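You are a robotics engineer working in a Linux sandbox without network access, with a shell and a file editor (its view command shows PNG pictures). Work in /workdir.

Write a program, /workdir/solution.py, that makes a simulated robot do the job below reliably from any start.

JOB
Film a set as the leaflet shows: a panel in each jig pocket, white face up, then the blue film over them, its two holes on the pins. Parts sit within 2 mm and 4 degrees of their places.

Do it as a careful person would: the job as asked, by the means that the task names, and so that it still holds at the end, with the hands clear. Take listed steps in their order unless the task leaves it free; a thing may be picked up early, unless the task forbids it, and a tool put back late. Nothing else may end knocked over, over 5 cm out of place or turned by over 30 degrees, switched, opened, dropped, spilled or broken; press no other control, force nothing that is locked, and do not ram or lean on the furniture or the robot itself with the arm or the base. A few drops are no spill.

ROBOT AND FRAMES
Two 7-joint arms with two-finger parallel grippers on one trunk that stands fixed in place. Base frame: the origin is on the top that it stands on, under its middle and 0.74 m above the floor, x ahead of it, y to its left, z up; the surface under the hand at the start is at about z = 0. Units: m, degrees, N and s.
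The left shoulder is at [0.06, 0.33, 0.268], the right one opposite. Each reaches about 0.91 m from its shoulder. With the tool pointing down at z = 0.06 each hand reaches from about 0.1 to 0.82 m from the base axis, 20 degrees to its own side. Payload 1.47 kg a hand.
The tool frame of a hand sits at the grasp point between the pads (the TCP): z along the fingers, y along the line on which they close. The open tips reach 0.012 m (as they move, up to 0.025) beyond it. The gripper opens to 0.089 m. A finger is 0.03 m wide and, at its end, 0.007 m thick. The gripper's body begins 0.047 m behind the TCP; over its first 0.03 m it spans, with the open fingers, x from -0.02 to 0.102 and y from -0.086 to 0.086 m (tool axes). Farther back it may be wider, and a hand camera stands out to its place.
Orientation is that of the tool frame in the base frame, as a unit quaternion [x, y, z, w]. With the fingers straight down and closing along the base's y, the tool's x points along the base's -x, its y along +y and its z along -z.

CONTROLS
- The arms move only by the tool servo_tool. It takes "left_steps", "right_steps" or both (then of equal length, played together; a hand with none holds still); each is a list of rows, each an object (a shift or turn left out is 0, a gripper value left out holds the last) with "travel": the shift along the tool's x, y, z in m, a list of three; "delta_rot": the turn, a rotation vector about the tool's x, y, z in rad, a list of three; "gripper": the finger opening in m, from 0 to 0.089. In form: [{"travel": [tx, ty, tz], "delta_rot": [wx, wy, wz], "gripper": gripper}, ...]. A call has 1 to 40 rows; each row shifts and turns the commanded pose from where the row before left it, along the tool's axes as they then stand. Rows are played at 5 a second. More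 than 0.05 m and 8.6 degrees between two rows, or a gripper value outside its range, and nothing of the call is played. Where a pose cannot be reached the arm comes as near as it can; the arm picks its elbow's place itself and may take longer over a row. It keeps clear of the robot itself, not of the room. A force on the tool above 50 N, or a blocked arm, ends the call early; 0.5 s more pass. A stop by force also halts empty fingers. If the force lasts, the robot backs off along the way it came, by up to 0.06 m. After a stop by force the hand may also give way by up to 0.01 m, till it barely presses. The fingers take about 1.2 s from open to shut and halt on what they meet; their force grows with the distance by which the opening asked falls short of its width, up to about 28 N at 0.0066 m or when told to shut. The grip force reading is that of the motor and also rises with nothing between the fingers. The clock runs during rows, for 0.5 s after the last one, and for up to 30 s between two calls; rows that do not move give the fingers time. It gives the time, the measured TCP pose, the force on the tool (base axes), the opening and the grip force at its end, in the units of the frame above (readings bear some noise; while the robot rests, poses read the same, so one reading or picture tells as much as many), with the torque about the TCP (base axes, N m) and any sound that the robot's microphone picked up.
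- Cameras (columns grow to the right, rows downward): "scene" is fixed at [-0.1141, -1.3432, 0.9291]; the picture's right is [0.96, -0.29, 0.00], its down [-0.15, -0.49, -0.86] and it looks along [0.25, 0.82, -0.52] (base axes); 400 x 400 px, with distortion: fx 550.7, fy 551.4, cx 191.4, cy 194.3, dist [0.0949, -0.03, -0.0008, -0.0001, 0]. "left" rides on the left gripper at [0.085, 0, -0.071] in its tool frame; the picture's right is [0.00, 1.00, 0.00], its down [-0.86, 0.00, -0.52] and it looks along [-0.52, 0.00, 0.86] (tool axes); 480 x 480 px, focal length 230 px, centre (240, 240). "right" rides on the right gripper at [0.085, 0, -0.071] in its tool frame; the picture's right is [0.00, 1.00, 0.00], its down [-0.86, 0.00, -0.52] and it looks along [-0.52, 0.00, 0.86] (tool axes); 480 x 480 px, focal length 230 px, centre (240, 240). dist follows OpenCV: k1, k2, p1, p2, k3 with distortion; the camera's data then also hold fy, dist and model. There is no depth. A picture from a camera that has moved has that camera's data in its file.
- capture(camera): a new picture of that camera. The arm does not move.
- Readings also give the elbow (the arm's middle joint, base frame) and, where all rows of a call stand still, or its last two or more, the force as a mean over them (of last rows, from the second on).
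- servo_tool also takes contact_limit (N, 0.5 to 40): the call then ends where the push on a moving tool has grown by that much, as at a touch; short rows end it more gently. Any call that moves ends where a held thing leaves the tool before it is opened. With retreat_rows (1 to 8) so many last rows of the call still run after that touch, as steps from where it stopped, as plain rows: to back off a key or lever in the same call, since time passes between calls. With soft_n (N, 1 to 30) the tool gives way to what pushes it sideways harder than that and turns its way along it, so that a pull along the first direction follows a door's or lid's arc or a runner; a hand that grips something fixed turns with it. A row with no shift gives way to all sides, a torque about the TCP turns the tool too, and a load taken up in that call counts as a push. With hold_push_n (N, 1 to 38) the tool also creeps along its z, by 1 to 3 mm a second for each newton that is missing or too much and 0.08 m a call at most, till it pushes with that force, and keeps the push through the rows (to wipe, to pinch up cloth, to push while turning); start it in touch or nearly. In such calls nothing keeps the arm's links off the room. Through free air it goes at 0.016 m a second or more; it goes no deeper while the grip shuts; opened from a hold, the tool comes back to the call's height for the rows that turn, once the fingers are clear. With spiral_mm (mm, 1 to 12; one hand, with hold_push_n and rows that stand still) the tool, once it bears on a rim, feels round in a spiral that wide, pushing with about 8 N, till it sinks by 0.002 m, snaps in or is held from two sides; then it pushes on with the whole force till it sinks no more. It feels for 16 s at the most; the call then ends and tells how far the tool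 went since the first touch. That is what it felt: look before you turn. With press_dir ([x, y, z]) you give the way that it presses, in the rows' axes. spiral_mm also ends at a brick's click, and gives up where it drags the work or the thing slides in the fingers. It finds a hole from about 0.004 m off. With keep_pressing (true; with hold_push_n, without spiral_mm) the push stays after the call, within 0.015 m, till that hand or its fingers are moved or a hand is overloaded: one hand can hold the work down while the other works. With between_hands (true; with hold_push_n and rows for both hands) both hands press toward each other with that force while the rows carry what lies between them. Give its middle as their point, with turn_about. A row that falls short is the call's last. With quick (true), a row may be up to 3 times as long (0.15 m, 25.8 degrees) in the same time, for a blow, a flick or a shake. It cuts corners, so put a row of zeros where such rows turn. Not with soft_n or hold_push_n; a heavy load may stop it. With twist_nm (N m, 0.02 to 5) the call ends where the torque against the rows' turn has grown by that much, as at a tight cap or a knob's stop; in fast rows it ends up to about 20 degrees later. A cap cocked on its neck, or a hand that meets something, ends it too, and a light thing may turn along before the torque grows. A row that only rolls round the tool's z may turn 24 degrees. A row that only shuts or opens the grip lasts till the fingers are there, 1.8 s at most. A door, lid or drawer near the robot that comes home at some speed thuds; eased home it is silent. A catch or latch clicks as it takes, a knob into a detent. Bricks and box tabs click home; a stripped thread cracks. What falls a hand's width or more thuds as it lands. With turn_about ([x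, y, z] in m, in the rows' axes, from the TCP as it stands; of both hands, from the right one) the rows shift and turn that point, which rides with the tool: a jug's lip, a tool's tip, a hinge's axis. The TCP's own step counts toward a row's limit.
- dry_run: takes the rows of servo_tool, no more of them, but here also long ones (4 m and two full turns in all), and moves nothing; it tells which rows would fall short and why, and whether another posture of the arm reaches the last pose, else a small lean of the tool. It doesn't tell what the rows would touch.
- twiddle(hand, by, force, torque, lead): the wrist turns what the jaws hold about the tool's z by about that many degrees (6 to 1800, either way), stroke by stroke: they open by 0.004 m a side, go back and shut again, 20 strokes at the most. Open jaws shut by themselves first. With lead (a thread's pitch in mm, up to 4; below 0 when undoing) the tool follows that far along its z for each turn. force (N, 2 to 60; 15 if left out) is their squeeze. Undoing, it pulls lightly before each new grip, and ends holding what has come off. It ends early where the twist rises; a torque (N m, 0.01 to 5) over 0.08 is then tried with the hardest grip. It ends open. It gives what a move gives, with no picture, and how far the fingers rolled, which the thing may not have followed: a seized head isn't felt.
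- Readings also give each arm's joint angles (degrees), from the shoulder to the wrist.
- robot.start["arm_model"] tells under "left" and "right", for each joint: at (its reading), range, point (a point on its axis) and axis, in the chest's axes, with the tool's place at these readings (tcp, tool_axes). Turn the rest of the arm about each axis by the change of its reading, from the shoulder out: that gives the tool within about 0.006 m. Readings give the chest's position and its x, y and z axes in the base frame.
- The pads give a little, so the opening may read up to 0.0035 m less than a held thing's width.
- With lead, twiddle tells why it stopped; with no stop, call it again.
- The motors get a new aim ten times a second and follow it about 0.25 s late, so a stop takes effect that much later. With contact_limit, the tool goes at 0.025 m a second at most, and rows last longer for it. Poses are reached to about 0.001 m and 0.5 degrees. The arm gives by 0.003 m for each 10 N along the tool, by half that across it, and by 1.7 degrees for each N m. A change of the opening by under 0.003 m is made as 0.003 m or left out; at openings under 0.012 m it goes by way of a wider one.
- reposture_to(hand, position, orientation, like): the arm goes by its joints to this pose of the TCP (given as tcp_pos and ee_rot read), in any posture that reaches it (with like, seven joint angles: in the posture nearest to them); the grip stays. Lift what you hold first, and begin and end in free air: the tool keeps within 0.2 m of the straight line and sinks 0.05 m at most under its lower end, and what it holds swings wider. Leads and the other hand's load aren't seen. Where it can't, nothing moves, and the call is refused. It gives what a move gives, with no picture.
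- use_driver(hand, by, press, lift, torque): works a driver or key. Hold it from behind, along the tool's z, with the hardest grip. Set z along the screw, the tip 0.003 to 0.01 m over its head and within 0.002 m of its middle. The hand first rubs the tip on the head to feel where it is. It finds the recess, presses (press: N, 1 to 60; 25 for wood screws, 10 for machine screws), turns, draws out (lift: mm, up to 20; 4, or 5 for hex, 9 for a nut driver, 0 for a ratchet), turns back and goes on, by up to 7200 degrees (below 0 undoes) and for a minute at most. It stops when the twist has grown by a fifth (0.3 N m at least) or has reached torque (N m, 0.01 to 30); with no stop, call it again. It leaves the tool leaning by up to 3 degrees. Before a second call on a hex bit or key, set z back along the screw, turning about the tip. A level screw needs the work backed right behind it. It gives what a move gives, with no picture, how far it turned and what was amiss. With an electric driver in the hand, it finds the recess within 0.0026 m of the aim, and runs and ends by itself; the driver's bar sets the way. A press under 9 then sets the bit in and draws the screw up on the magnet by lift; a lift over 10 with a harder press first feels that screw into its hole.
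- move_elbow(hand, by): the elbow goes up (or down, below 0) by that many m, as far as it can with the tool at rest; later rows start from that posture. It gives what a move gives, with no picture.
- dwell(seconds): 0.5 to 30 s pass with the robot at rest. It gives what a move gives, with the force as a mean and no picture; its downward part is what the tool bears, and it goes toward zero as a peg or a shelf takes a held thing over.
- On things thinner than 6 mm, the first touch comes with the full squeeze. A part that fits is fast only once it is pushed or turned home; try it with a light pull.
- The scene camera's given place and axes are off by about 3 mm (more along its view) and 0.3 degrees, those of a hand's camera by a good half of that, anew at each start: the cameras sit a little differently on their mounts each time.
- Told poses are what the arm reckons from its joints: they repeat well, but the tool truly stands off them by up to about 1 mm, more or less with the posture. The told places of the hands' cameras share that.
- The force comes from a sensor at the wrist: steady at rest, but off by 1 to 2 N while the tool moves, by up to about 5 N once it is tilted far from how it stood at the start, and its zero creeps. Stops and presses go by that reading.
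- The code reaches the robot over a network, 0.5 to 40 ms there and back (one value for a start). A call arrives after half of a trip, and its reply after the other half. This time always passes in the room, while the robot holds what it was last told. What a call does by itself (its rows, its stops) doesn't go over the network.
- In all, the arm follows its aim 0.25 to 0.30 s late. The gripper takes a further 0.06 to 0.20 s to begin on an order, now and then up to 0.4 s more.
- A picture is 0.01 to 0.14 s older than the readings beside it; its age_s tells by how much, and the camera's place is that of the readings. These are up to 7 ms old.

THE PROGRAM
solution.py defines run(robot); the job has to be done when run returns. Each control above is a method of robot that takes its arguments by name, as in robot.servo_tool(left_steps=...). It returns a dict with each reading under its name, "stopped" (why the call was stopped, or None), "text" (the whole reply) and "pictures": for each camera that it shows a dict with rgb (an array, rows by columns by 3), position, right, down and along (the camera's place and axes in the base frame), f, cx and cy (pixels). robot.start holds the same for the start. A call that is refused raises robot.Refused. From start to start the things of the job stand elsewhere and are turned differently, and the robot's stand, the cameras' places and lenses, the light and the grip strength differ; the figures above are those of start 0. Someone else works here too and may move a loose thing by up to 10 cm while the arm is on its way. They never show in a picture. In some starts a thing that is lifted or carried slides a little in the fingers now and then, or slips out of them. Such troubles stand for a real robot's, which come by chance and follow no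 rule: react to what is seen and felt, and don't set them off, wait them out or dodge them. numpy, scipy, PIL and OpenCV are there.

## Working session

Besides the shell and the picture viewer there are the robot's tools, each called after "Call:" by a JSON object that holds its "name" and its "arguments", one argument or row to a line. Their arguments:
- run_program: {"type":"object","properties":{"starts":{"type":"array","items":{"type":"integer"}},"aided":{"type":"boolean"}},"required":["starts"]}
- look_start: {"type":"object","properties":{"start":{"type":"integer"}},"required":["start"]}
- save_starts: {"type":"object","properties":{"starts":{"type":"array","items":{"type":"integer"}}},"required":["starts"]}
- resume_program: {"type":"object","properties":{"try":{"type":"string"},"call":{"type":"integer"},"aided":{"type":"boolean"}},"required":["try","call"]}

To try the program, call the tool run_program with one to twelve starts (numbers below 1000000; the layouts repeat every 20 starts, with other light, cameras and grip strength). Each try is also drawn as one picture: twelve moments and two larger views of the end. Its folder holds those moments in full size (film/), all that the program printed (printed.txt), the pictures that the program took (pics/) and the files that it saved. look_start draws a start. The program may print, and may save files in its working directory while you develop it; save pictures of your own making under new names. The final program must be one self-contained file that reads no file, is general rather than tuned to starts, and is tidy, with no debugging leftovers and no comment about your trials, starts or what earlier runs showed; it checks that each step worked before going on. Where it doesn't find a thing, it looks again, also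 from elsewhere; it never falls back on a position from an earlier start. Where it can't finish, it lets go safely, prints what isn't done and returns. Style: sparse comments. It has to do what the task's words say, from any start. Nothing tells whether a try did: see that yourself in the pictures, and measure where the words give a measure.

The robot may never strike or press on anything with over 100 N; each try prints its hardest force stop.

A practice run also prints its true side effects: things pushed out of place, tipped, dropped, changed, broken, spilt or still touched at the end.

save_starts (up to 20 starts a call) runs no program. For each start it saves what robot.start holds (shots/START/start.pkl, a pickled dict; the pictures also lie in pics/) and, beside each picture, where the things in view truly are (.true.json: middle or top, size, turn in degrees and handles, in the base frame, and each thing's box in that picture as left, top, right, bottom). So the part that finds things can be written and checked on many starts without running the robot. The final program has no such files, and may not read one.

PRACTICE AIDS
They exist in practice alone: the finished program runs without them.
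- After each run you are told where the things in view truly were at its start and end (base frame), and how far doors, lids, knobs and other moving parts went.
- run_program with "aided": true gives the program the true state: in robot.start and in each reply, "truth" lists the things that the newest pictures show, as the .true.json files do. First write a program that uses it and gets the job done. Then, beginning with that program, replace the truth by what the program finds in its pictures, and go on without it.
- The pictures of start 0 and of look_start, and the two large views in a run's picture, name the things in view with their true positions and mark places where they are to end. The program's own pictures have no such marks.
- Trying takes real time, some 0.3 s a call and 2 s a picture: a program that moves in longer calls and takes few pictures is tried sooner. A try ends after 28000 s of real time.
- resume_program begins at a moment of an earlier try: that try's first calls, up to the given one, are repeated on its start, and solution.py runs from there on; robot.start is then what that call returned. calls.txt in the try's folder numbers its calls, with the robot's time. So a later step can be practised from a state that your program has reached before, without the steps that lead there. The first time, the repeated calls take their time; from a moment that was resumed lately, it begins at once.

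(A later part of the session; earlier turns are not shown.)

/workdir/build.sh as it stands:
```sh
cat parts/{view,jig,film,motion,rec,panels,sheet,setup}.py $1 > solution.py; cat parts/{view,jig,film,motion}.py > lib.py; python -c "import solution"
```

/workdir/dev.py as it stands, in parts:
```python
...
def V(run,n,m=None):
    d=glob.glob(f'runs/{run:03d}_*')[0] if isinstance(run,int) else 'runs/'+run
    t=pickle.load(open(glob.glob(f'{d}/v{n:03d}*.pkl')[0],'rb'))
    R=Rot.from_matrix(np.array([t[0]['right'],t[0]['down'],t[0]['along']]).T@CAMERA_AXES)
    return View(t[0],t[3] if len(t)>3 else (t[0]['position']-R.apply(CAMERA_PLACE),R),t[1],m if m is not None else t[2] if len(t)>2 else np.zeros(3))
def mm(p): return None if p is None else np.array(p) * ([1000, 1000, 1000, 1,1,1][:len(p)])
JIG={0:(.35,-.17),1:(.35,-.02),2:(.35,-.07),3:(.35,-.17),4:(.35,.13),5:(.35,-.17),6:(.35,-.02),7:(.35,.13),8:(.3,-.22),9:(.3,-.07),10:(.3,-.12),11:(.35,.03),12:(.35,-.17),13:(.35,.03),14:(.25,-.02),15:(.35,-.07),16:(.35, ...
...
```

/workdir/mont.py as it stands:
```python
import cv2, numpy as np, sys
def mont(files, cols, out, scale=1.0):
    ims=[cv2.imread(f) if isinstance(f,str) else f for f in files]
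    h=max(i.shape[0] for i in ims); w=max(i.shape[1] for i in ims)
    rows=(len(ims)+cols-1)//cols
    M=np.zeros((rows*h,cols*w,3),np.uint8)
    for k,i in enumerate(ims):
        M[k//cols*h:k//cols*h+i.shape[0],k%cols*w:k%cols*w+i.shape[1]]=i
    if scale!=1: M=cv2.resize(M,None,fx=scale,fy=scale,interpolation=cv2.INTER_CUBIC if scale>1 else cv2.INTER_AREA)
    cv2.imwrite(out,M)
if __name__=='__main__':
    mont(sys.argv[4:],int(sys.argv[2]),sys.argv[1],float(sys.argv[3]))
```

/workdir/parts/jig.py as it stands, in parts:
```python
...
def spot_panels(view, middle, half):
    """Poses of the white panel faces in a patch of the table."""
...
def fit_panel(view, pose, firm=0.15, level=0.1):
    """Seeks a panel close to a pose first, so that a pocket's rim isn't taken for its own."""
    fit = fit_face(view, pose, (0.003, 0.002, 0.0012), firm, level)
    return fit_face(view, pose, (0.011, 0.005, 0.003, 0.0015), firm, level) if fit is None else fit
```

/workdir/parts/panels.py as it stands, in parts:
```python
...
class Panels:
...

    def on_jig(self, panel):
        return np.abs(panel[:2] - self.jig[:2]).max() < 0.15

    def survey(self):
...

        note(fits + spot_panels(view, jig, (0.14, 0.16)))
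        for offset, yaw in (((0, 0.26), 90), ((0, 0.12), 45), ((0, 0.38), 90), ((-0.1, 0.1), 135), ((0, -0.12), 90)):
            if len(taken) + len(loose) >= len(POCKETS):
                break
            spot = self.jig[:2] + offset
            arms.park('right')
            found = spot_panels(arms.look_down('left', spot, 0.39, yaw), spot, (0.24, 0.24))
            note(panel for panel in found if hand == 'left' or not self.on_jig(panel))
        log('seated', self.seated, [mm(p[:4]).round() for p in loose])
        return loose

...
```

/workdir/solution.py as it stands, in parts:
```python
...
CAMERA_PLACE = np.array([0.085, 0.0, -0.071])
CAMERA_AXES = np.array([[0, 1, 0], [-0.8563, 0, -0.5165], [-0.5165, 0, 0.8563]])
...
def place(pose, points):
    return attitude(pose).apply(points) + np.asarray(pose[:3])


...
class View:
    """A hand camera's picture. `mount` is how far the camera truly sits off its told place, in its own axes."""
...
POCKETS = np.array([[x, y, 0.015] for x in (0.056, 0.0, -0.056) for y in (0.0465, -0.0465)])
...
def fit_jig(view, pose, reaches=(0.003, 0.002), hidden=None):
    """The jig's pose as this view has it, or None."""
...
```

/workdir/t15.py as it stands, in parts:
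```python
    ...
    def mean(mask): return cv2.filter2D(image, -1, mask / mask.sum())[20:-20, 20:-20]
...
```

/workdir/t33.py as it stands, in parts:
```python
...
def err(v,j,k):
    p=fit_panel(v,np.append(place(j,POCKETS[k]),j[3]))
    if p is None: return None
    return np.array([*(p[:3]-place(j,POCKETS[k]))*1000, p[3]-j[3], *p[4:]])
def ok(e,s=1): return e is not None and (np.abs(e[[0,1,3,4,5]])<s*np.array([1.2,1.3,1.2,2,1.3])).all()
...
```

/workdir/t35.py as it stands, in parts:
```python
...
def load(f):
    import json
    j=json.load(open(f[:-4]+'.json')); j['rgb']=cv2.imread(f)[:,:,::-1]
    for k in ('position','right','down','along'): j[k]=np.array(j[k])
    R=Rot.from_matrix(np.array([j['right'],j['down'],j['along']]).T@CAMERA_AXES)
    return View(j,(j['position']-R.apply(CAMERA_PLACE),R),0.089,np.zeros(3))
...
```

```bash
cd /workdir && cat > t39.py <<'EOF'
from dev import *
run='119_start139'
jig=pickle.load(open(f'runs/{run}/state.pkl','rb'))[1]
v=V(run,92); print('right',[mm(p).round().tolist() for p in spot_panels(v,jig,(0.14,0.16)) if p[1]>0.02]); ims=[v.rgb]
for n,off in zip(range(93,98),((0,0.26),(0,0.12),(0,0.38),(-0.1,0.1),(0,-0.12))):
    v=V(run,n); print(n,[mm(p).round().tolist() for p in spot_panels(v,jig[:2]+off,(0.24,0.24))])
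    if n in (93,94): ims.append(v.rgb)
cv2.imwrite('v/a.png',np.hstack(ims)[:330,:,::-1])
EOF
mkdir -p v; python t39.py
```

```text
right []
93 [[283.0, 63.0, 15.0, 0.0]]
94 [[281.0, 61.0, 15.0, 0.0], [306.0, -117.0, 15.0, 0.0], [250.0, -25.0, 15.0, 0.0]]
95 []
96 [[282.0, 62.0, 15.0, 0.0], [306.0, -23.0, 15.0, 0.0]]
97 [[306.0, -26.0, 15.0, 0.0], [195.0, -118.0, 15.0, 0.0]]
```

View /workdir/v/a.png

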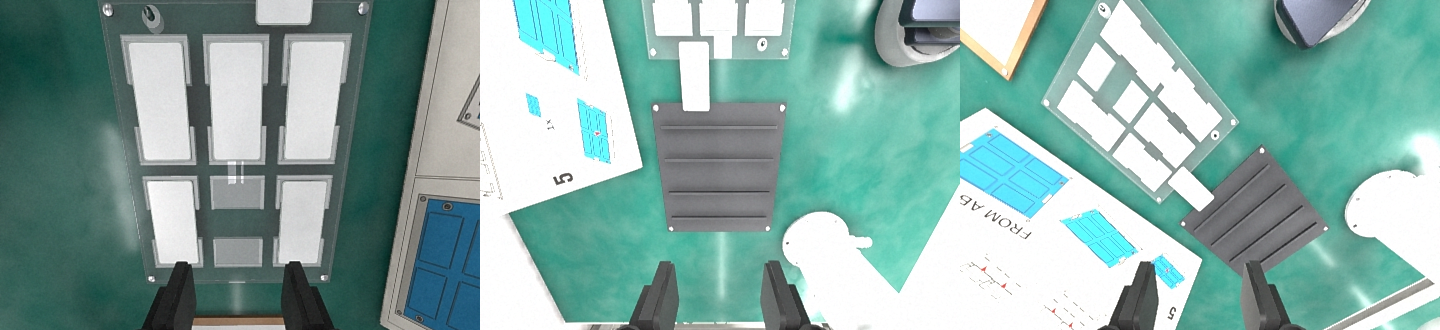

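```bash
cd /workdir && python - <<'EOF'
p='parts/panels.py'
s=open(p).read()
for a,b in [('''    def on_jig(self, panel):
        return np.abs(panel[:2] - self.jig[:2]).max() < 0.15''','''    def on_jig(self, panel, within=0.15):
        return np.abs(panel[:2] - self.jig[:2]).max() < within'''),
("if hand == 'left' or not self.on_jig(panel))","if hand == 'left' or not self.on_jig(panel, 0.08))")]:
    assert s.count(a)==1
    s=s.replace(a,b)
open(p,'w').write(s)
EOF
python clean.py && cp solution.py final_f.py && cp -r parts parts_120 && awk 'length>120' solution.py | wc -l
```

```text
unused {'__init__', '_', 'run'}
1378 lines; []
leftovers []
0
```

Call:
{"name": "run_program", "arguments": {
  "starts": [160,161,162,163,164,165,166,167,168,169]
}}

```text
start 160: the program ran to its end; ended at 351 s after 214 calls; force stops 0; side effects: none; picture: runs/120_start160/film.png
truly, at the start (base frame, m): framed light panel middle [0.409, 0.145, 0.014], turned -87.0 degrees; framed light panel middle [0.417, 0.051, 0.014], turned -95.0 degrees; framed light panel middle [0.345, 0.151, 0.014], turned -95.0 degrees; framed light panel middle [0.358, 0.05, 0.014], turned -92.0 degrees; framed light panel middle [0.276, 0.148, 0.014], turned -92.0 degrees; framed light panel middle [0.287, 0.05, 0.014], turned -88.0 degrees; blue tabbed film middle [0.259, -0.183, 0.022], turned -69.0 degrees; filming leaflet middle [0.603, -0.077, 0.133], turned -88.0 degrees
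truly, at the end (base frame, m): framed light panel middle [0.409, 0.145, 0.014], turned -87.0 degrees; framed light panel middle [0.417, 0.051, 0.014], turned -95.0 degrees; framed light panel middle [0.345, 0.151, 0.014], turned -95.0 degrees; framed light panel middle [0.358, 0.05, 0.014], turned -92.0 degrees; framed light panel middle [0.276, 0.148, 0.014], turned -92.0 degrees; framed light panel middle [0.287, 0.05, 0.014], turned -88.0 degrees; blue tabbed film middle [0.259, -0.18, 0.023], turned -69.0 degrees
Not done: the panels are not all seated and the film is not on the pins (the film could not be laid out beside the jig).

start 161: the program ran to its end; ended at 435 s after 362 calls; force stops 0; side effects: none; picture: runs/120_start161/film.png
truly, at the start (base frame, m): framed light panel middle [0.424, 0.295, 0.014], turned -95.0 degrees; framed light panel middle [0.417, 0.199, 0.014], turned -90.0 degrees; framed light panel middle [0.349, 0.303, 0.014], turned -92.0 degrees; framed light panel middle [0.351, 0.198, 0.014], turned -93.0 degrees; framed light panel middle [0.284, 0.298, 0.014], turned -86.0 degrees; framed light panel middle [0.282, 0.197, 0.014], turned -90.0 degrees; blue tabbed film middle [0.216, -0.538, 0.013], turned 99.0 degrees; filming leaflet middle [0.592, -0.114, 0.133], turned -97.0 degrees
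truly, at the end (base frame, m): blue tabbed film middle [0.35, -0.019, 0.03], turned -90.0 degrees
Done: six panels are seated and the film lies on both pins.

start 162: the program ran to its end; ended at 369 s after 302 calls; force stops 0; side effects: none; picture: runs/120_start162/film.png
truly, at the start (base frame, m): framed light panel middle [0.419, 0.251, 0.014], turned -90.0 degrees; framed light panel middle [0.417, 0.155, 0.014], turned -80.0 degrees; framed light panel middle [0.349, 0.252, 0.014], turned -92.0 degrees; framed light panel middle [0.346, 0.157, 0.014], turned -94.0 degrees; framed light panel middle [0.283, 0.252, 0.014], turned -88.0 degrees; framed light panel middle [0.286, 0.153, 0.014], turned -92.0 degrees; blue tabbed film middle [0.618, -0.46, 0.013], turned -6.0 degrees; filming leaflet middle [0.625, -0.053, 0.133], turned -89.0 degrees
truly, at the end (base frame, m): blue tabbed film middle [0.351, -0.07, 0.028], turned -90.0 degrees
Done: six panels are seated and the film lies on both pins.

start 163: the program ran to its end; ended at 395 s after 352 calls; force stops 0; side effects: none; picture: runs/120_start163/film.png
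truly, at the start (base frame, m): framed light panel middle [0.419, 0.151, 0.014], turned -90.0 degrees; framed light panel middle [0.419, 0.049, 0.014], turned -90.0 degrees; framed light panel middle [0.344, 0.147, 0.014], turned -91.0 degrees; framed light panel middle [0.35, 0.046, 0.014], turned -91.0 degrees; framed light panel middle [0.283, 0.152, 0.014], turned -88.0 degrees; framed light panel middle [0.278, 0.057, 0.014], turned -95.0 degrees; blue tabbed film middle [0.153, -0.578, 0.013], turned 125.0 degrees; filming leaflet middle [0.61, -0.172, 0.133], turned -91.0 degrees
truly, at the end (base frame, m): blue tabbed film middle [0.351, -0.17, 0.028], turned -90.0 degrees
Done: six panels are seated and the film lies on both pins.

start 164: the program ran to its end; ended at 358 s after 320 calls; force stops 0; side effects: none; picture: runs/120_start164/film.png
truly, at the start (base frame, m): framed light panel middle [0.425, 0.45, 0.014], turned -96.0 degrees; framed light panel middle [0.411, 0.349, 0.014], turned -98.0 degrees; framed light panel middle [0.346, 0.447, 0.014], turned -84.0 degrees; framed light panel middle [0.35, 0.346, 0.014], turned -91.0 degrees; framed light panel middle [0.283, 0.452, 0.014], turned -88.0 degrees; framed light panel middle [0.271, 0.354, 0.014], turned -90.0 degrees; blue tabbed film middle [0.194, -0.142, 0.015], turned -103.0 degrees; filming leaflet middle [0.576, 0.062, 0.133], turned -90.0 degrees
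truly, at the end (base frame, m): blue tabbed film middle [0.35, 0.13, 0.03], turned -90.0 degrees
Done: six panels are seated and the film lies on both pins.

start 165: the program ran to its end; ended at 380 s after 314 calls; force stops 0; side effects: none; picture: runs/120_start165/film.png
truly, at the start (base frame, m): framed light panel middle [0.408, 0.147, 0.014], turned -89.0 degrees; framed light panel middle [0.409, 0.052, 0.014], turned -92.0 degrees; framed light panel middle [0.349, 0.153, 0.014], turned -92.0 degrees; framed light panel middle [0.35, 0.046, 0.014], turned -91.0 degrees; framed light panel middle [0.283, 0.152, 0.014], turned -88.0 degrees; framed light panel middle [0.284, 0.055, 0.014], turned -86.0 degrees; blue tabbed film middle [0.171, -0.493, 0.017], turned -10.0 degrees; filming leaflet middle [0.582, -0.263, 0.133], turned -92.0 degrees
truly, at the end (base frame, m): blue tabbed film middle [0.351, -0.17, 0.028], turned -90.0 degrees
Done: six panels are seated and the film lies on both pins.

start 166: the program ran to its end; ended at 384 s after 310 calls; force stops 0; side effects: none; picture: runs/120_start166/film.png
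truly, at the start (base frame, m): framed light panel middle [0.411, 0.292, 0.014], turned -91.0 degrees; framed light panel middle [0.417, 0.199, 0.014], turned -90.0 degrees; framed light panel middle [0.347, 0.299, 0.014], turned -87.0 degrees; framed light panel middle [0.357, 0.197, 0.014], turned -92.0 degrees; framed light panel middle [0.274, 0.298, 0.014], turned -91.0 degrees; framed light panel middle [0.282, 0.197, 0.014], turned -90.0 degrees; blue tabbed film middle [0.522, -0.535, 0.013], turned -73.0 degrees; filming leaflet middle [0.584, -0.137, 0.133], turned -89.0 degrees
truly, at the end (base frame, m): blue tabbed film middle [0.351, -0.02, 0.028], turned -90.0 degrees
Done: six panels are seated and the film lies on both pins.

start 167: the program ran to its end; ended at 363 s after 290 calls; force stops 0; side effects: none; picture: runs/120_start167/film.png
truly, at the start (base frame, m): framed light panel middle [0.423, 0.45, 0.014], turned -89.0 degrees; framed light panel middle [0.414, 0.356, 0.014], turned -87.0 degrees; framed light panel middle [0.349, 0.453, 0.014], turned -92.0 degrees; framed light panel middle [0.35, 0.346, 0.014], turned -91.0 degrees; framed light panel middle [0.283, 0.452, 0.014], turned -88.0 degrees; framed light panel middle [0.279, 0.352, 0.014], turned -93.0 degrees; blue tabbed film middle [0.595, -0.35, 0.013], turned 155.0 degrees; filming leaflet middle [0.616, 0.171, 0.133], turned -92.0 degrees
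truly, at the end (base frame, m): blue tabbed film middle [0.351, 0.13, 0.028], turned -90.0 degrees
Done: six panels are seated and the film lies on both pins.

start 168: the program ran to its end; ended at 450 s after 380 calls; force stops 0; side effects: none; picture: runs/120_start168/film.png
truly, at the start (base frame, m): framed light panel middle [0.369, 0.101, 0.014], turned -90.0 degrees; framed light panel middle [0.367, -0.001, 0.014], turned -90.0 degrees; framed light panel middle [0.299, 0.102, 0.014], turned -92.0 degrees; framed light panel middle [0.3, -0.004, 0.014], turned -91.0 degrees; framed light panel middle [0.236, 0.096, 0.014], turned -89.0 degrees; framed light panel middle [0.232, -0.003, 0.014], turned -90.0 degrees; blue tabbed film middle [0.022, -0.554, 0.013], turned 149.0 degrees; filming leaflet middle [0.521, -0.139, 0.133], turned -90.0 degrees
truly, at the end (base frame, m): blue tabbed film middle [0.301, -0.221, 0.028], turned -90.0 degrees
Done: six panels are seated and the film lies on both pins.

start 169: the program ran to its end; ended at 414 s after 343 calls; force stops 0; side effects: none; picture: runs/120_start169/film.png
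truly, at the start (base frame, m): framed light panel middle [0.359, 0.245, 0.014], turned -92.0 degrees; framed light panel middle [0.367, 0.149, 0.014], turned -90.0 degrees; framed light panel middle [0.299, 0.252, 0.014], turned -92.0 degrees; framed light panel middle [0.296, 0.153, 0.014], turned -87.0 degrees; framed light panel middle [0.228, 0.252, 0.014], turned -92.0 degrees; framed light panel middle [0.232, 0.147, 0.014], turned -90.0 degrees; blue tabbed film middle [0.554, -0.449, 0.013], turned -154.0 degrees; filming leaflet middle [0.575, -0.023, 0.133], turned -92.0 degrees
truly, at the end (base frame, m): blue tabbed film middle [0.3, -0.07, 0.028], turned -90.0 degrees
Done: six panels are seated and the film lies on both pins.
```

Call:
{"name": "run_program", "arguments": {
  "starts": [170,171,172,173,174,175,176,177,178,179]
}}

```text
start 170: the program ran to its end; ended at 402 s after 322 calls; force stops 0; side effects: none; picture: runs/121_start170/film.png
truly, at the start (base frame, m): framed light panel middle [0.369, 0.201, 0.014], turned -90.0 degrees; framed light panel middle [0.364, 0.105, 0.014], turned -83.0 degrees; framed light panel middle [0.292, 0.2, 0.014], turned -90.0 degrees; framed light panel middle [0.305, 0.102, 0.014], turned -86.0 degrees; framed light panel middle [0.228, 0.203, 0.014], turned -89.0 degrees; framed light panel middle [0.246, 0.106, 0.014], turned -92.0 degrees; blue tabbed film middle [0.03, -0.561, 0.013], turned -135.0 degrees; filming leaflet middle [0.533, -0.071, 0.133], turned -95.0 degrees
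truly, at the end (base frame, m): blue tabbed film middle [0.3, -0.12, 0.028], turned -90.0 degrees
Done: six panels are seated and the film lies on both pins.

start 171: the program ran to its end; ended at 405 s after 329 calls; force stops 0; side effects: none; picture: runs/121_start171/film.png
truly, at the start (base frame, m): framed light panel middle [0.418, 0.351, 0.014], turned -90.0 degrees; framed light panel middle [0.415, 0.253, 0.014], turned -94.0 degrees; framed light panel middle [0.349, 0.353, 0.014], turned -92.0 degrees; framed light panel middle [0.35, 0.246, 0.014], turned -91.0 degrees; framed light panel middle [0.277, 0.343, 0.014], turned -84.0 degrees; framed light panel middle [0.282, 0.247, 0.014], turned -90.0 degrees; blue tabbed film middle [0.56, -0.441, 0.013], turned -44.0 degrees; filming leaflet middle [0.573, 0.041, 0.133], turned -91.0 degrees
truly, at the end (base frame, m): blue tabbed film middle [0.351, 0.03, 0.028], turned -90.0 degrees
Done: six panels are seated and the film lies on both pins.

start 172: the program ran to its end; ended at 433 s after 419 calls; force stops 0; side effects: none; picture: runs/121_start172/film.png
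truly, at the start (base frame, m): framed light panel middle [0.419, 0.151, 0.014], turned -90.0 degrees; framed light panel middle [0.425, 0.051, 0.014], turned -85.0 degrees; framed light panel middle [0.359, 0.145, 0.014], turned -88.0 degrees; framed light panel middle [0.343, 0.047, 0.014], turned -91.0 degrees; framed light panel middle [0.295, 0.147, 0.014], turned -92.0 degrees; framed light panel middle [0.282, 0.047, 0.014], turned -90.0 degrees; blue tabbed film middle [0.166, -0.55, 0.013], turned -71.0 degrees; filming leaflet middle [0.586, -0.151, 0.133], turned -95.0 degrees
truly, at the end (base frame, m): blue tabbed film middle [0.35, -0.17, 0.028], turned -90.0 degrees
Done: six panels are seated and the film lies on both pins.

start 173: the program ran to its end; ended at 771 s after 600 calls; force stops 0; side effects: none; picture: runs/121_start173/film.png
truly, at the start (base frame, m): framed light panel middle [0.419, 0.351, 0.014], turned -90.0 degrees; framed light panel middle [0.429, 0.249, 0.014], turned -91.0 degrees; framed light panel middle [0.349, 0.352, 0.014], turned -92.0 degrees; framed light panel middle [0.348, 0.253, 0.014], turned -92.0 degrees; framed light panel middle [0.283, 0.352, 0.014], turned -88.0 degrees; framed light panel middle [0.278, 0.255, 0.014], turned -97.0 degrees; blue tabbed film middle [0.222, -0.357, 0.015], turned 95.0 degrees; filming leaflet middle [0.574, 0.011, 0.133], turned -89.0 degrees
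truly, at the end (base frame, m): blue tabbed film middle [0.351, 0.03, 0.028], turned -90.0 degrees
Done: six panels are seated and the film lies on both pins.

start 174: the program ran to its end; ended at 372 s after 309 calls; force stops 0; side effects: none; picture: runs/121_start174/film.png
truly, at the start (base frame, m): framed light panel middle [0.319, 0.295, 0.014], turned -86.0 degrees; framed light panel middle [0.317, 0.199, 0.014], turned -90.0 degrees; framed light panel middle [0.253, 0.296, 0.014], turned -91.0 degrees; framed light panel middle [0.255, 0.199, 0.014], turned -86.0 degrees; framed light panel middle [0.19, 0.298, 0.014], turned -90.0 degrees; framed light panel middle [0.185, 0.196, 0.014], turned -91.0 degrees; blue tabbed film middle [0.409, -0.361, 0.016], turned -7.0 degrees; filming leaflet middle [0.487, 0.015, 0.133], turned -91.0 degrees
truly, at the end (base frame, m): blue tabbed film middle [0.251, -0.02, 0.028], turned -90.0 degrees
Done: six panels are seated and the film lies on both pins.

start 175: the program ran to its end; ended at 355 s after 295 calls; force stops 0; side effects: none; picture: runs/121_start175/film.png
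truly, at the start (base frame, m): framed light panel middle [0.419, 0.251, 0.014], turned -90.0 degrees; framed light panel middle [0.415, 0.155, 0.014], turned -88.0 degrees; framed light panel middle [0.349, 0.252, 0.014], turned -92.0 degrees; framed light panel middle [0.349, 0.152, 0.014], turned -95.0 degrees; framed light panel middle [0.283, 0.252, 0.014], turned -88.0 degrees; framed light panel middle [0.288, 0.148, 0.014], turned -90.0 degrees; blue tabbed film middle [0.465, -0.599, 0.013], turned -2.0 degrees; filming leaflet middle [0.595, -0.096, 0.133], turned -89.0 degrees
truly, at the end (base frame, m): blue tabbed film middle [0.35, -0.07, 0.028], turned -90.0 degrees
Done: six panels are seated and the film lies on both pins.

start 176: the program ran to its end; ended at 367 s after 313 calls; force stops 0; side effects: none; picture: runs/121_start176/film.png
truly, at the start (base frame, m): framed light panel middle [0.428, 0.351, 0.014], turned -88.0 degrees; framed light panel middle [0.417, 0.249, 0.014], turned -90.0 degrees; framed light panel middle [0.362, 0.348, 0.014], turned -99.0 degrees; framed light panel middle [0.35, 0.246, 0.014], turned -91.0 degrees; framed light panel middle [0.276, 0.349, 0.014], turned -81.0 degrees; framed light panel middle [0.293, 0.247, 0.014], turned -85.0 degrees; blue tabbed film middle [0.436, -0.498, 0.013], turned -160.0 degrees; filming leaflet middle [0.606, -0.02, 0.133], turned -89.0 degrees
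truly, at the end (base frame, m): blue tabbed film middle [0.351, 0.03, 0.028], turned -90.0 degrees
Done: six panels are seated and the film lies on both pins.

start 177: the program ran to its end; ended at 499 s after 395 calls; force stops 0; side effects: none; picture: runs/121_start177/film.png
truly, at the start (base frame, m): framed light panel middle [0.36, 0.196, 0.014], turned -85.0 degrees; framed light panel middle [0.373, 0.1, 0.014], turned -87.0 degrees; framed light panel middle [0.299, 0.202, 0.014], turned -92.0 degrees; framed light panel middle [0.3, 0.096, 0.014], turned -91.0 degrees; framed light panel middle [0.239, 0.198, 0.014], turned -92.0 degrees; framed light panel middle [0.233, 0.101, 0.014], turned -90.0 degrees; blue tabbed film middle [0.021, -0.545, 0.013], turned 133.0 degrees; filming leaflet middle [0.551, -0.078, 0.133], turned -85.0 degrees
truly, at the end (base frame, m): blue tabbed film middle [0.301, -0.12, 0.028], turned -90.0 degrees
Done: six panels are seated and the film lies on both pins.

start 178: the program ran to its end; ended at 367 s after 305 calls; force stops 0; side effects: none; picture: runs/121_start178/film.png
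truly, at the start (base frame, m): framed light panel middle [0.414, 0.145, 0.014], turned -87.0 degrees; framed light panel middle [0.429, 0.047, 0.014], turned -92.0 degrees; framed light panel middle [0.349, 0.153, 0.014], turned -92.0 degrees; framed light panel middle [0.35, 0.046, 0.014], turned -91.0 degrees; framed light panel middle [0.293, 0.153, 0.014], turned -90.0 degrees; framed light panel middle [0.289, 0.047, 0.014], turned -88.0 degrees; blue tabbed film middle [0.145, -0.473, 0.016], turned 2.0 degrees; filming leaflet middle [0.581, -0.099, 0.133], turned -88.0 degrees
truly, at the end (base frame, m): blue tabbed film middle [0.351, -0.17, 0.028], turned -90.0 degrees
Done: six panels are seated and the film lies on both pins.

start 179: the program ran to its end; ended at 390 s after 319 calls; force stops 0; side effects: none; picture: runs/121_start179/film.png
truly, at the start (base frame, m): framed light panel middle [0.328, 0.244, 0.014], turned -88.0 degrees; framed light panel middle [0.317, 0.149, 0.014], turned -90.0 degrees; framed light panel middle [0.249, 0.252, 0.014], turned -92.0 degrees; framed light panel middle [0.261, 0.154, 0.014], turned -93.0 degrees; framed light panel middle [0.186, 0.246, 0.014], turned -93.0 degrees; framed light panel middle [0.176, 0.148, 0.014], turned -82.0 degrees; blue tabbed film middle [-0.013, -0.539, 0.013], turned -34.0 degrees; filming leaflet middle [0.488, -0.019, 0.133], turned -86.0 degrees
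truly, at the end (base frame, m): blue tabbed film middle [0.251, -0.07, 0.029], turned -90.0 degrees
Done: six panels are seated and the film lies on both pins.
```

```bash
cd /workdir && cat > both.py <<'EOF'
import cv2, glob, json, numpy as np
ims=[]
for d in sorted(glob.glob('runs/12[01]_start*')):
    st=int(d.split('start')[1])
    if st==160: continue
    fs=sorted(glob.glob(d+'/pics/*t.png'))
    sv=[f for f in fs if abs(json.load(open(f[:-4]+'.json'))['position'][2]-0.21)<0.003 and abs(json.load(open(f[:-4]+'.json'))['right'][0])>0.995]
    a=cv2.resize(cv2.imread(sv[-1])[20:300,100:380],(200,200),interpolation=cv2.INTER_AREA)
    b=cv2.resize(cv2.imread(fs[-1])[10:320,30:450],(280,200),interpolation=cv2.INTER_AREA)
    im=np.hstack([a,b]); cv2.putText(im,str(st),(4,16),0,.55,(0,255,255),2); ims.append(im)
    print(st,len(sv),end='; ')
while len(ims)%4: ims.append(0*ims[0])
cv2.imwrite('v/a.png',np.vstack([np.hstack(ims[i:i+4]) for i in range(0,len(ims),4)]))
EOF
python both.py
```

```text
161 2; 162 2; 163 3; 164 2; 165 3; 166 2; 167 2; 168 7; 169 2; 170 3; 171 2; 172 3; 173 6; 174 2; 175 2; 176 2; 177 5; 178 3; 179 3; 
```

View /workdir/v/a.png

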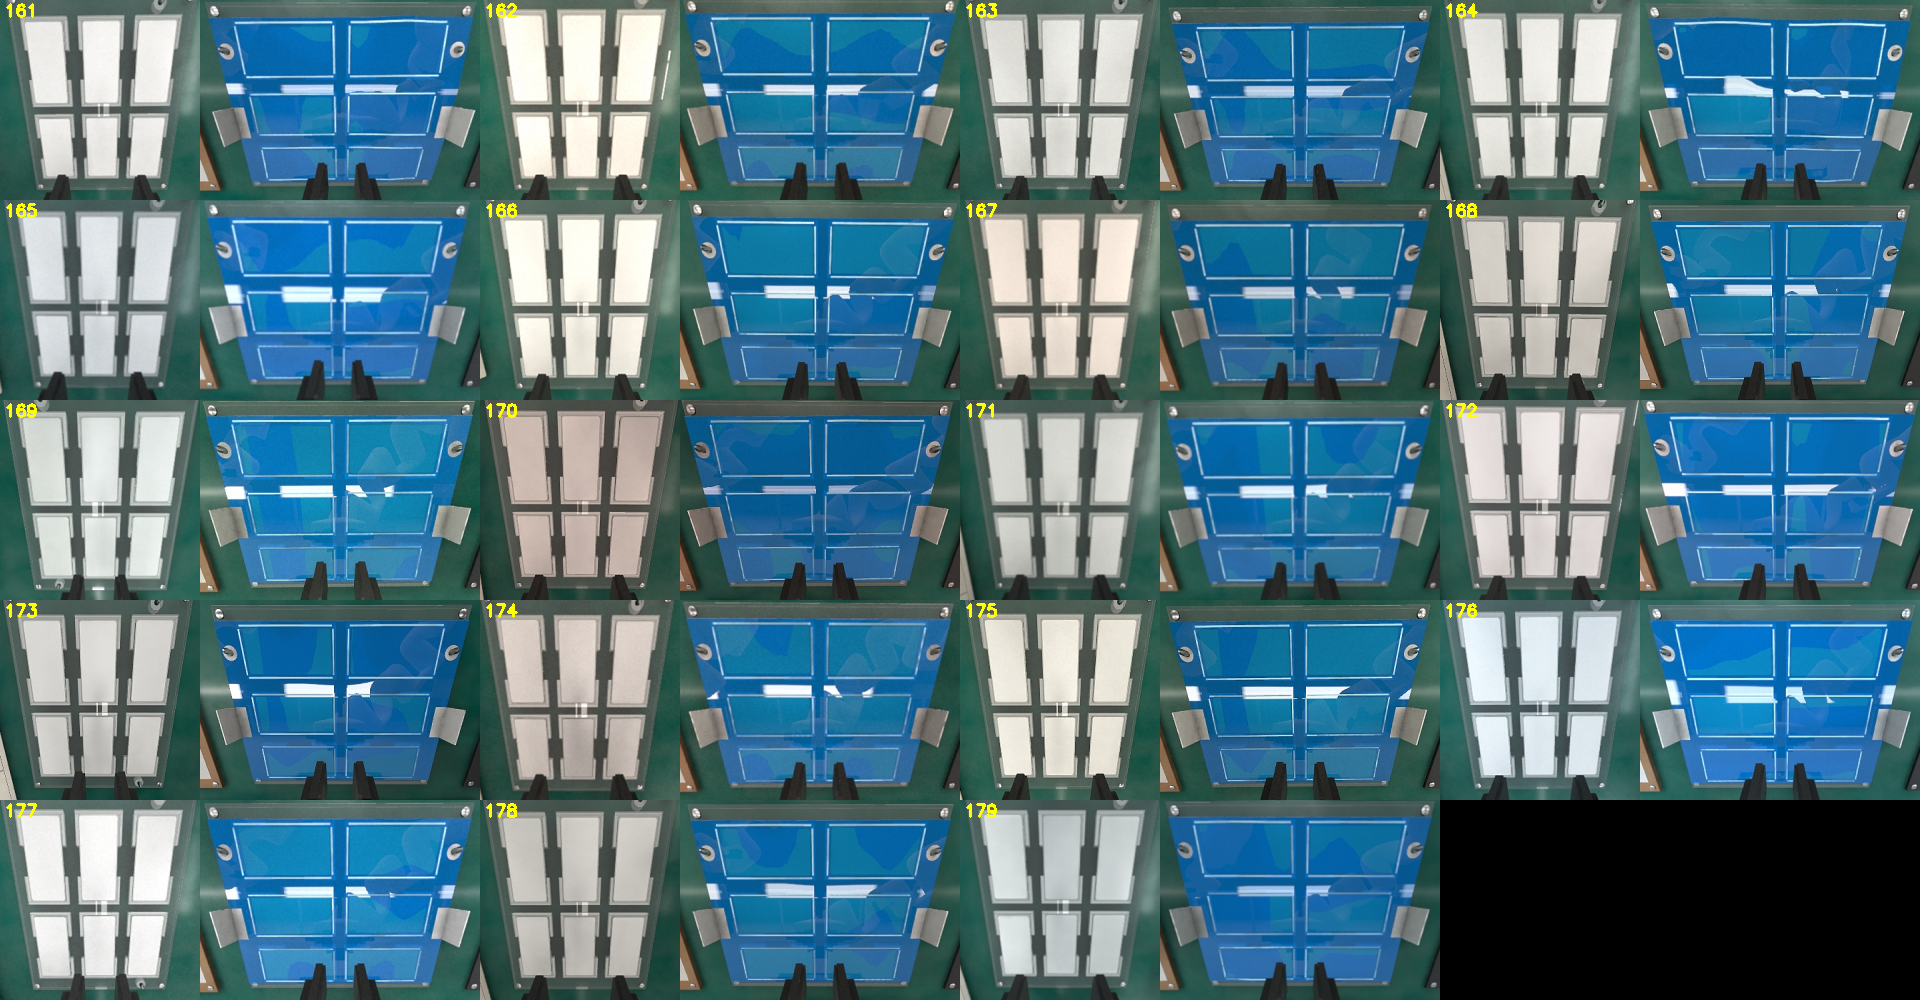

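```bash
cd /workdir && cat > extra.py <<'EOF'
import cv2, glob, json, numpy as np
rows=[]
for st in (168,173,177):
    d=glob.glob(f'runs/12[01]_start{st}')[0]; ims=[]
    for f in sorted(glob.glob(d+'/pics/*t.png')):
        z=json.load(open(f[:-4]+'.json'))['position'][2]; n=int(f.split('/')[-1][:3])
        if n>12 and min(abs(z-h) for h in (0.21,0.39,0.42))<0.002:
            im=cv2.resize(cv2.imread(f)[0:330,75:405],(190,190),interpolation=cv2.INTER_AREA); cv2.putText(im,f'{st}/{n}',(3,14),0,.5,(0,255,255),2); ims.append(im)
    while len(ims)%10: ims.append(0*ims[0])
    rows+=[np.hstack(ims[i:i+10]) for i in range(0,len(ims),10)]
cv2.imwrite('v/a.png',np.vstack(rows))
EOF
python extra.py; cmp solution.py final_f.py && cmp solution.py runs/121_start179/solution.py && echo same; grep -nE "open\(|pickle|log\(|both\(|truth|import " solution.py; grep -n "#" solution.py | cut -c1-150
```

```text
same
2:import itertools
3:from collections import namedtuple
4:from contextlib import suppress
6:import cv2
7:import numpy as np
8:from scipy.ndimage import gaussian_filter1d
9:from scipy.optimize import least_squares
10:from scipy.spatial.transform import Rotation as Rot
195:    brightness = np.log(view.rgb[:, :, 2].astype(np.float32) + 20)
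289:    even = np.abs(np.diff(np.log(middle + 1))).max() < 0.3
391:    image = view.sample(np.log(view.grey + 20), grid.points)
959:    def strain_of_both(self, film):
979:            options.append((laying + uneven + for_both * self.strain_of_both(goal), goal))
1115:            top = min(tops, key=lambda top: self.strain_of_both(top) + 20 * np.linalg.norm((top - start)[:2]))
1282:            if self.strain_of_both(self.pose) < (8 if self.tried else 6) and not on_jig:
152:# The jig: x runs away from the robot, z from the table. Each pocket is two lipped blocks.
157:BLOOM = 0.0005  # a burnt-out face looks about so much larger all round
300:# The film: it has the jig's axes when it lies right, with a tab and a hole at each end.
305:FLAP = np.array([0.008, -0.0055, 0.0])  # from a tab's foot to the middle of its grey flap on the film
425:    open_tones = np.sort(tones, axis=0)[2:]  # a pin can hide two sectors
453:FLANGE = 0.247  # from the TCP back to the wrist
454:REACH = 0.68  # from the shoulder to the wrist; much further and the elbow locks
456:CLEAR = 0.31  # a hand this high passes over everything on the table
690:# Tilted, so that only the fingers' corners dip: they fit the gap in a pocket's side.
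694:# Only for fetching a panel from a place that no side grip reaches.
791:                flat = fit_panel(view, pose, 5, 5)  # from this high up, glare passes for a tilt
910:TAB_GRIP = 0.029  # the TCP over the film's face when it holds a tab
911:SPAN = 0.2105  # from TCP to TCP with the film taut
913:NUDGES = 0.0012 * np.array([[-1, 0, 0], [1, 0, 0], [0, 1, 0], [0, -1, 0]])  # for a ring that hangs on its pin's tip
914:FLAT = 0.013  # with its tabs' feet this low the film lies on the panels
915:LOW = 0.08  # at this height the drooping sides of the spread film clear the pins
916:HIGH = 0.2  # and at this height it clears them even if it hangs from one tab
917:CARRY = 0.19  # no higher over the table: the further it falls, the harder it sticks
918:SIDE_BY_SIDE = 0.27  # the tray lies so far to the jig's left, the board so far to its right
1010:        else:  # glare hides the flap: go by the film's rim
1075:        if not freed and not (arms.cramped[hand] and z > 0.15):  # nearly free, it is better laid down than dropped
1087:            beyond = np.append(end_of(goal, -0.75 * side)[:2], CARRY + TAB_GRIP + 0.03)  # clear of the tray's ribs
1161:        arms.shift(other, -0.003 * (inward + UP))  # taut, the film would tip the panel out of its pocket
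1222:                self.let_go(hand)  # this end has dropped onto its pin; the other hand carries on
```

View /workdir/v/a.png

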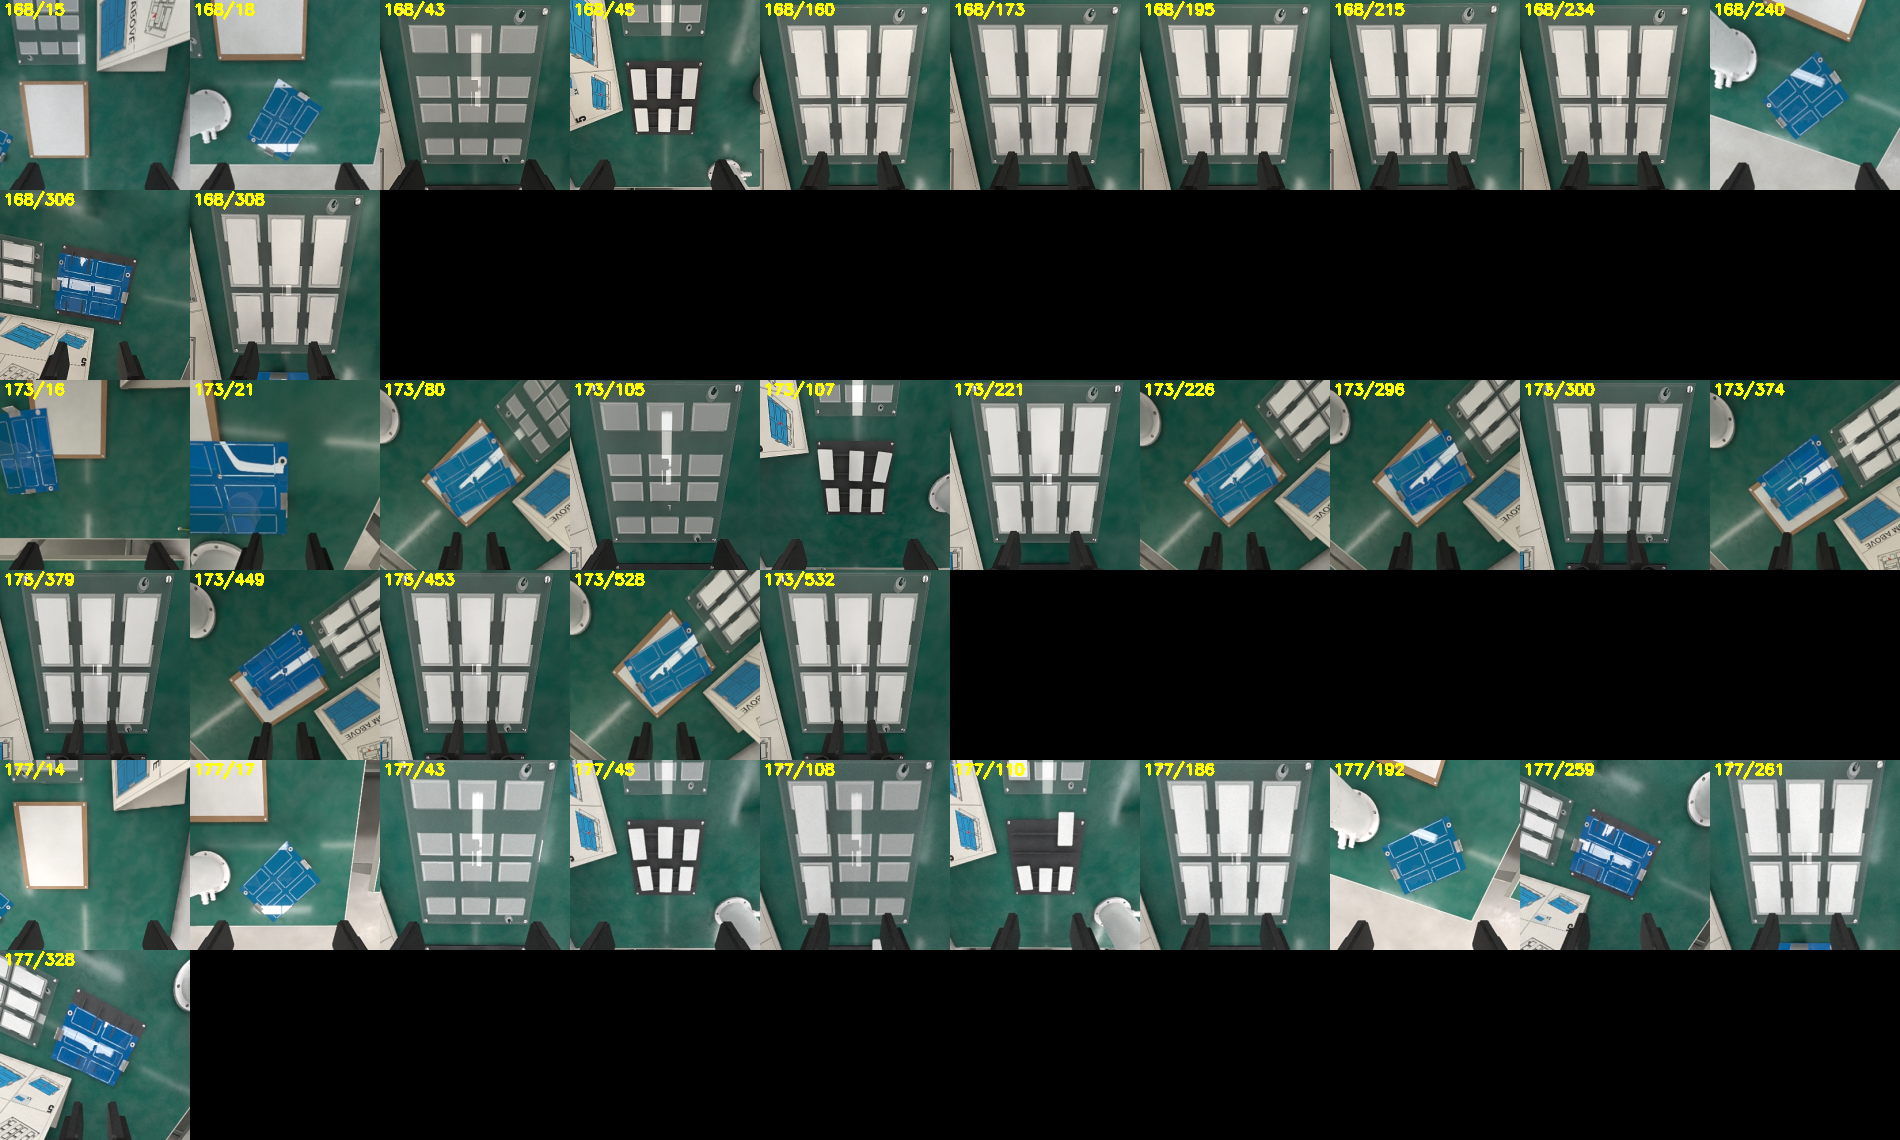

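```bash
cd /workdir && bash build.sh && cp final_f.py solution.py && cat > t40.py <<'EOF'
from t33 import *
import json, lib_prev
np.set_printoptions(precision=1)
def load(f,op):
    j=json.load(open(f[:-4]+'.json')); j['rgb']=cv2.imread(f)[:,:,::-1]
    for k in ('position','right','down','along'): j[k]=np.array(j[k])
    R=Rot.from_matrix(np.array([j['right'],j['down'],j['along']]).T@CAMERA_AXES)
    return View(j,(j['position']-R.apply(CAMERA_PLACE),R),op,np.zeros(3))
jig=np.array([*JIG[8],0,0.])
for f in sorted(glob.glob('runs/120_start168/pics/*t.png')):
    n=int(f.split('/')[-1][:3])
    if not 130<=n<=235: continue
    v=load(f,0.047); j=fit_jig(v,jig,(0.005,0.003,0.002))
    if j is None: continue
    if abs(v.pos[2]-0.21)<0.003:
        print(n,'survey',[(k,None if e is None else e.round(1).tolist()) for k in range(6) for e in [err(v,j,k)] if not ok(e,2.2)])
    else:
        k=np.argmin([np.linalg.norm(place(j,p)[:2]-v.tcp[:2]) for p in POCKETS]); e=err(v,j,k)
        if v.tcp[2]>0.04: print(n,f[-8:-4],'z',round(v.tcp[2]*1000),'pocket',k,e,ok(e))
EOF
python t40.py
```

```text
136 left z 63 pocket 4 [-0.5 -0.7 -6.2 -0.2 -0.1  0.3] True
138 left z 75 pocket 4 [ 0.4 -0.5 -0.4 -0.2 -0.  -0.1] True
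150 left z 65 pocket 5 [ 0.8 -2.6 28.8  0.3  0.3  0. ] False
153 left z 42 pocket 5 [ 0.4 -0.2  6.2  0.3  0.   0.1] True
157 left z 64 pocket 5 [ 0.3  0.2  0.5  0.   0.8 -0.1] True
160 survey []
164 left z 62 pocket 3 [ 0.5  0.3 -0.3 -0.1  0.1  0. ] True
173 survey []
176 left z 63 pocket 3 [ 0.4  0.1  0.2 -0.1  0.   0. ] True
182 left z 63 pocket 3 [-0.4 -1.8 28.1 -0.  -0.8 -0.1] False
188 left z 41 pocket 3 [-0.7 -0.   6.2 -0.  -0.   0. ] True
192 left z 64 pocket 3 [-0.1 -0.2  0.6 -0.   0.4 -0.2] True
195 survey []
198 left z 63 pocket 4 [ 0.5 -0.8  0.1 -0.2 -0.1 -0.6] True
205 left z 64 pocket 4 [-0.5 -1.1 27.4  0.1  0.3  0.2] True
207 left z 43 pocket 4 [-0.2 -0.2  6.   0.2  0.4  0.2] True
212 left z 65 pocket 4 [ 0.1  0.4 -0.6  0.  -1.  -0. ] True
215 survey []
218 left z 63 pocket 5 [ 0.3  0.5 -0.2  0.1  1.  -0.3] True
224 left z 63 pocket 5 [-0.5 -1.9 26.7 -0.5  0.4  0.4] False
226 left z 42 pocket 5 [-0.2 -0.4  6.6  0.1  0.   0.1] True
231 left z 64 pocket 5 [ 0.3 -0.2 -0.2 -0.1  0.2 -0.3] True
234 survey []
```

```bash
cd /workdir && cat > t41.py <<'EOF'
from t33 import *
import json
np.set_printoptions(precision=1)
def load(f,op,m=np.zeros(3)):
    j=json.load(open(f[:-4]+'.json')); j['rgb']=cv2.imread(f)[:,:,::-1]
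    for k in ('position','right','down','along'): j[k]=np.array(j[k])
    R=Rot.from_matrix(np.array([j['right'],j['down'],j['along']]).T@CAMERA_AXES)
    return View(j,(j['position']-R.apply(CAMERA_PLACE),R),op,m)
jig=np.array([*JIG[8],0,0.]); fs=sorted(glob.glob('runs/120_start168/pics/*left.png'))
cal=[v for v in (load(f,0.089) for f in fs[:8]) if abs(v.pos[2]-0.18)<0.003]
fits=[fit_jig(v,jig,(0.007,0.004,0.002)) for v in cal]
sol=np.linalg.lstsq(np.concatenate([np.hstack([np.eye(3)[:,:2],-v.axes.T]) for v in cal]),np.concatenate([f[:3] for f in fits]),rcond=None)[0]
jig=np.array([*sol[:2],0,np.mean([f[3] for f in fits])]); m=sol[2:]; print(mm(jig),m*1000)
def e(p,g): return None if p is None else np.array([*(p[:3]-g[:3])*1000,p[3]-g[3],*p[4:]]).round(1).tolist()
for f in fs:
    n=int(f.split('/')[-1][:3]); v=load(f,0.047,m)
    if n in (160,173):
        j=fit_jig(v,jig); print(n,'jig',mm(j)); j=jig if j is None else j
        for k in range(6):
            g=np.append(place(j,POCKETS[k]),j[3]); print('  ',k,e(fit_panel(v,g),g),e(fit_panel(v,g,5,5),g))
ims=[cv2.resize(cv2.imread(f'runs/120_start168/pics/{n}_left.png')[0:340,70:410],(380,380)) for n in (160,164,173,176)]
cv2.imwrite('v/a.png',np.hstack(ims))
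print([f.split('/')[-1][:3] for f in fs if 90<int(f.split('/')[-1][:3])<180])
EOF
python t41.py
```

```text
[ 300.  -221.7    0.    -0.2] [ 0.9 -1.2 -2.8]
160 jig [ 302.6 -219.9   -0.1    0.1]
   0 [-0.3, -0.0, -0.9, -0.3, -1.0, -0.5] [-0.6, -0.2, -0.0, -0.2, -0.0, -0.0]
   1 [-0.5, 0.3, -0.6, 0.0, -0.7, 0.3] [-0.7, 0.4, -0.0, -0.1, -0.0, 0.0]
   2 [-0.4, -0.4, -0.3, 0.0, -0.0, 0.1] [-0.4, -0.5, -0.0, 0.0, -0.0, -0.0]
   3 [0.4, 0.4, -0.3, -0.1, 0.1, 0.7] [0.4, 0.5, -0.0, -0.1, -0.0, 0.0]
   4 [0.4, -0.7, -0.8, 0.0, 0.7, -0.5] [0.6, -0.8, -0.0, -0.1, 0.0, -0.0]
   5 [0.3, 0.4, -0.7, 0.2, -0.2, -0.3] [0.5, 0.5, -0.0, 0.1, 0.0, 0.0]
173 jig [ 301.8 -219.8   -0.2   -0. ]
   0 [-0.5, -0.1, -0.1, -0.3, -0.4, -0.4] [-0.5, -0.1, -0.0, -0.2, -0.0, -0.0]
   1 [-0.3, 0.2, -1.0, -0.1, -0.7, 0.0] [-0.6, 0.4, -0.0, -0.1, -0.0, 0.0]
   2 [-0.4, -0.7, -0.1, -0.0, 1.3, -0.1] [-0.4, -0.7, -0.0, -0.0, 0.0, -0.0]
   3 [0.4, 0.1, -0.7, -0.1, -0.7, 1.0] [0.4, 0.4, -0.0, -0.1, -0.0, 0.0]
   4 [0.4, -0.7, -0.9, -0.0, 1.3, -0.3] [0.6, -0.9, -0.0, -0.1, 0.0, -0.0]
   5 [0.2, 0.4, -0.9, 0.2, 0.4, -0.4] [0.5, 0.5, -0.0, 0.1, 0.0, 0.0]
['093', '096', '101', '103', '110', '112', '117', '122', '129', '131', '136', '138', '143', '150', '153', '157', '160', '164', '173', '176']
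```

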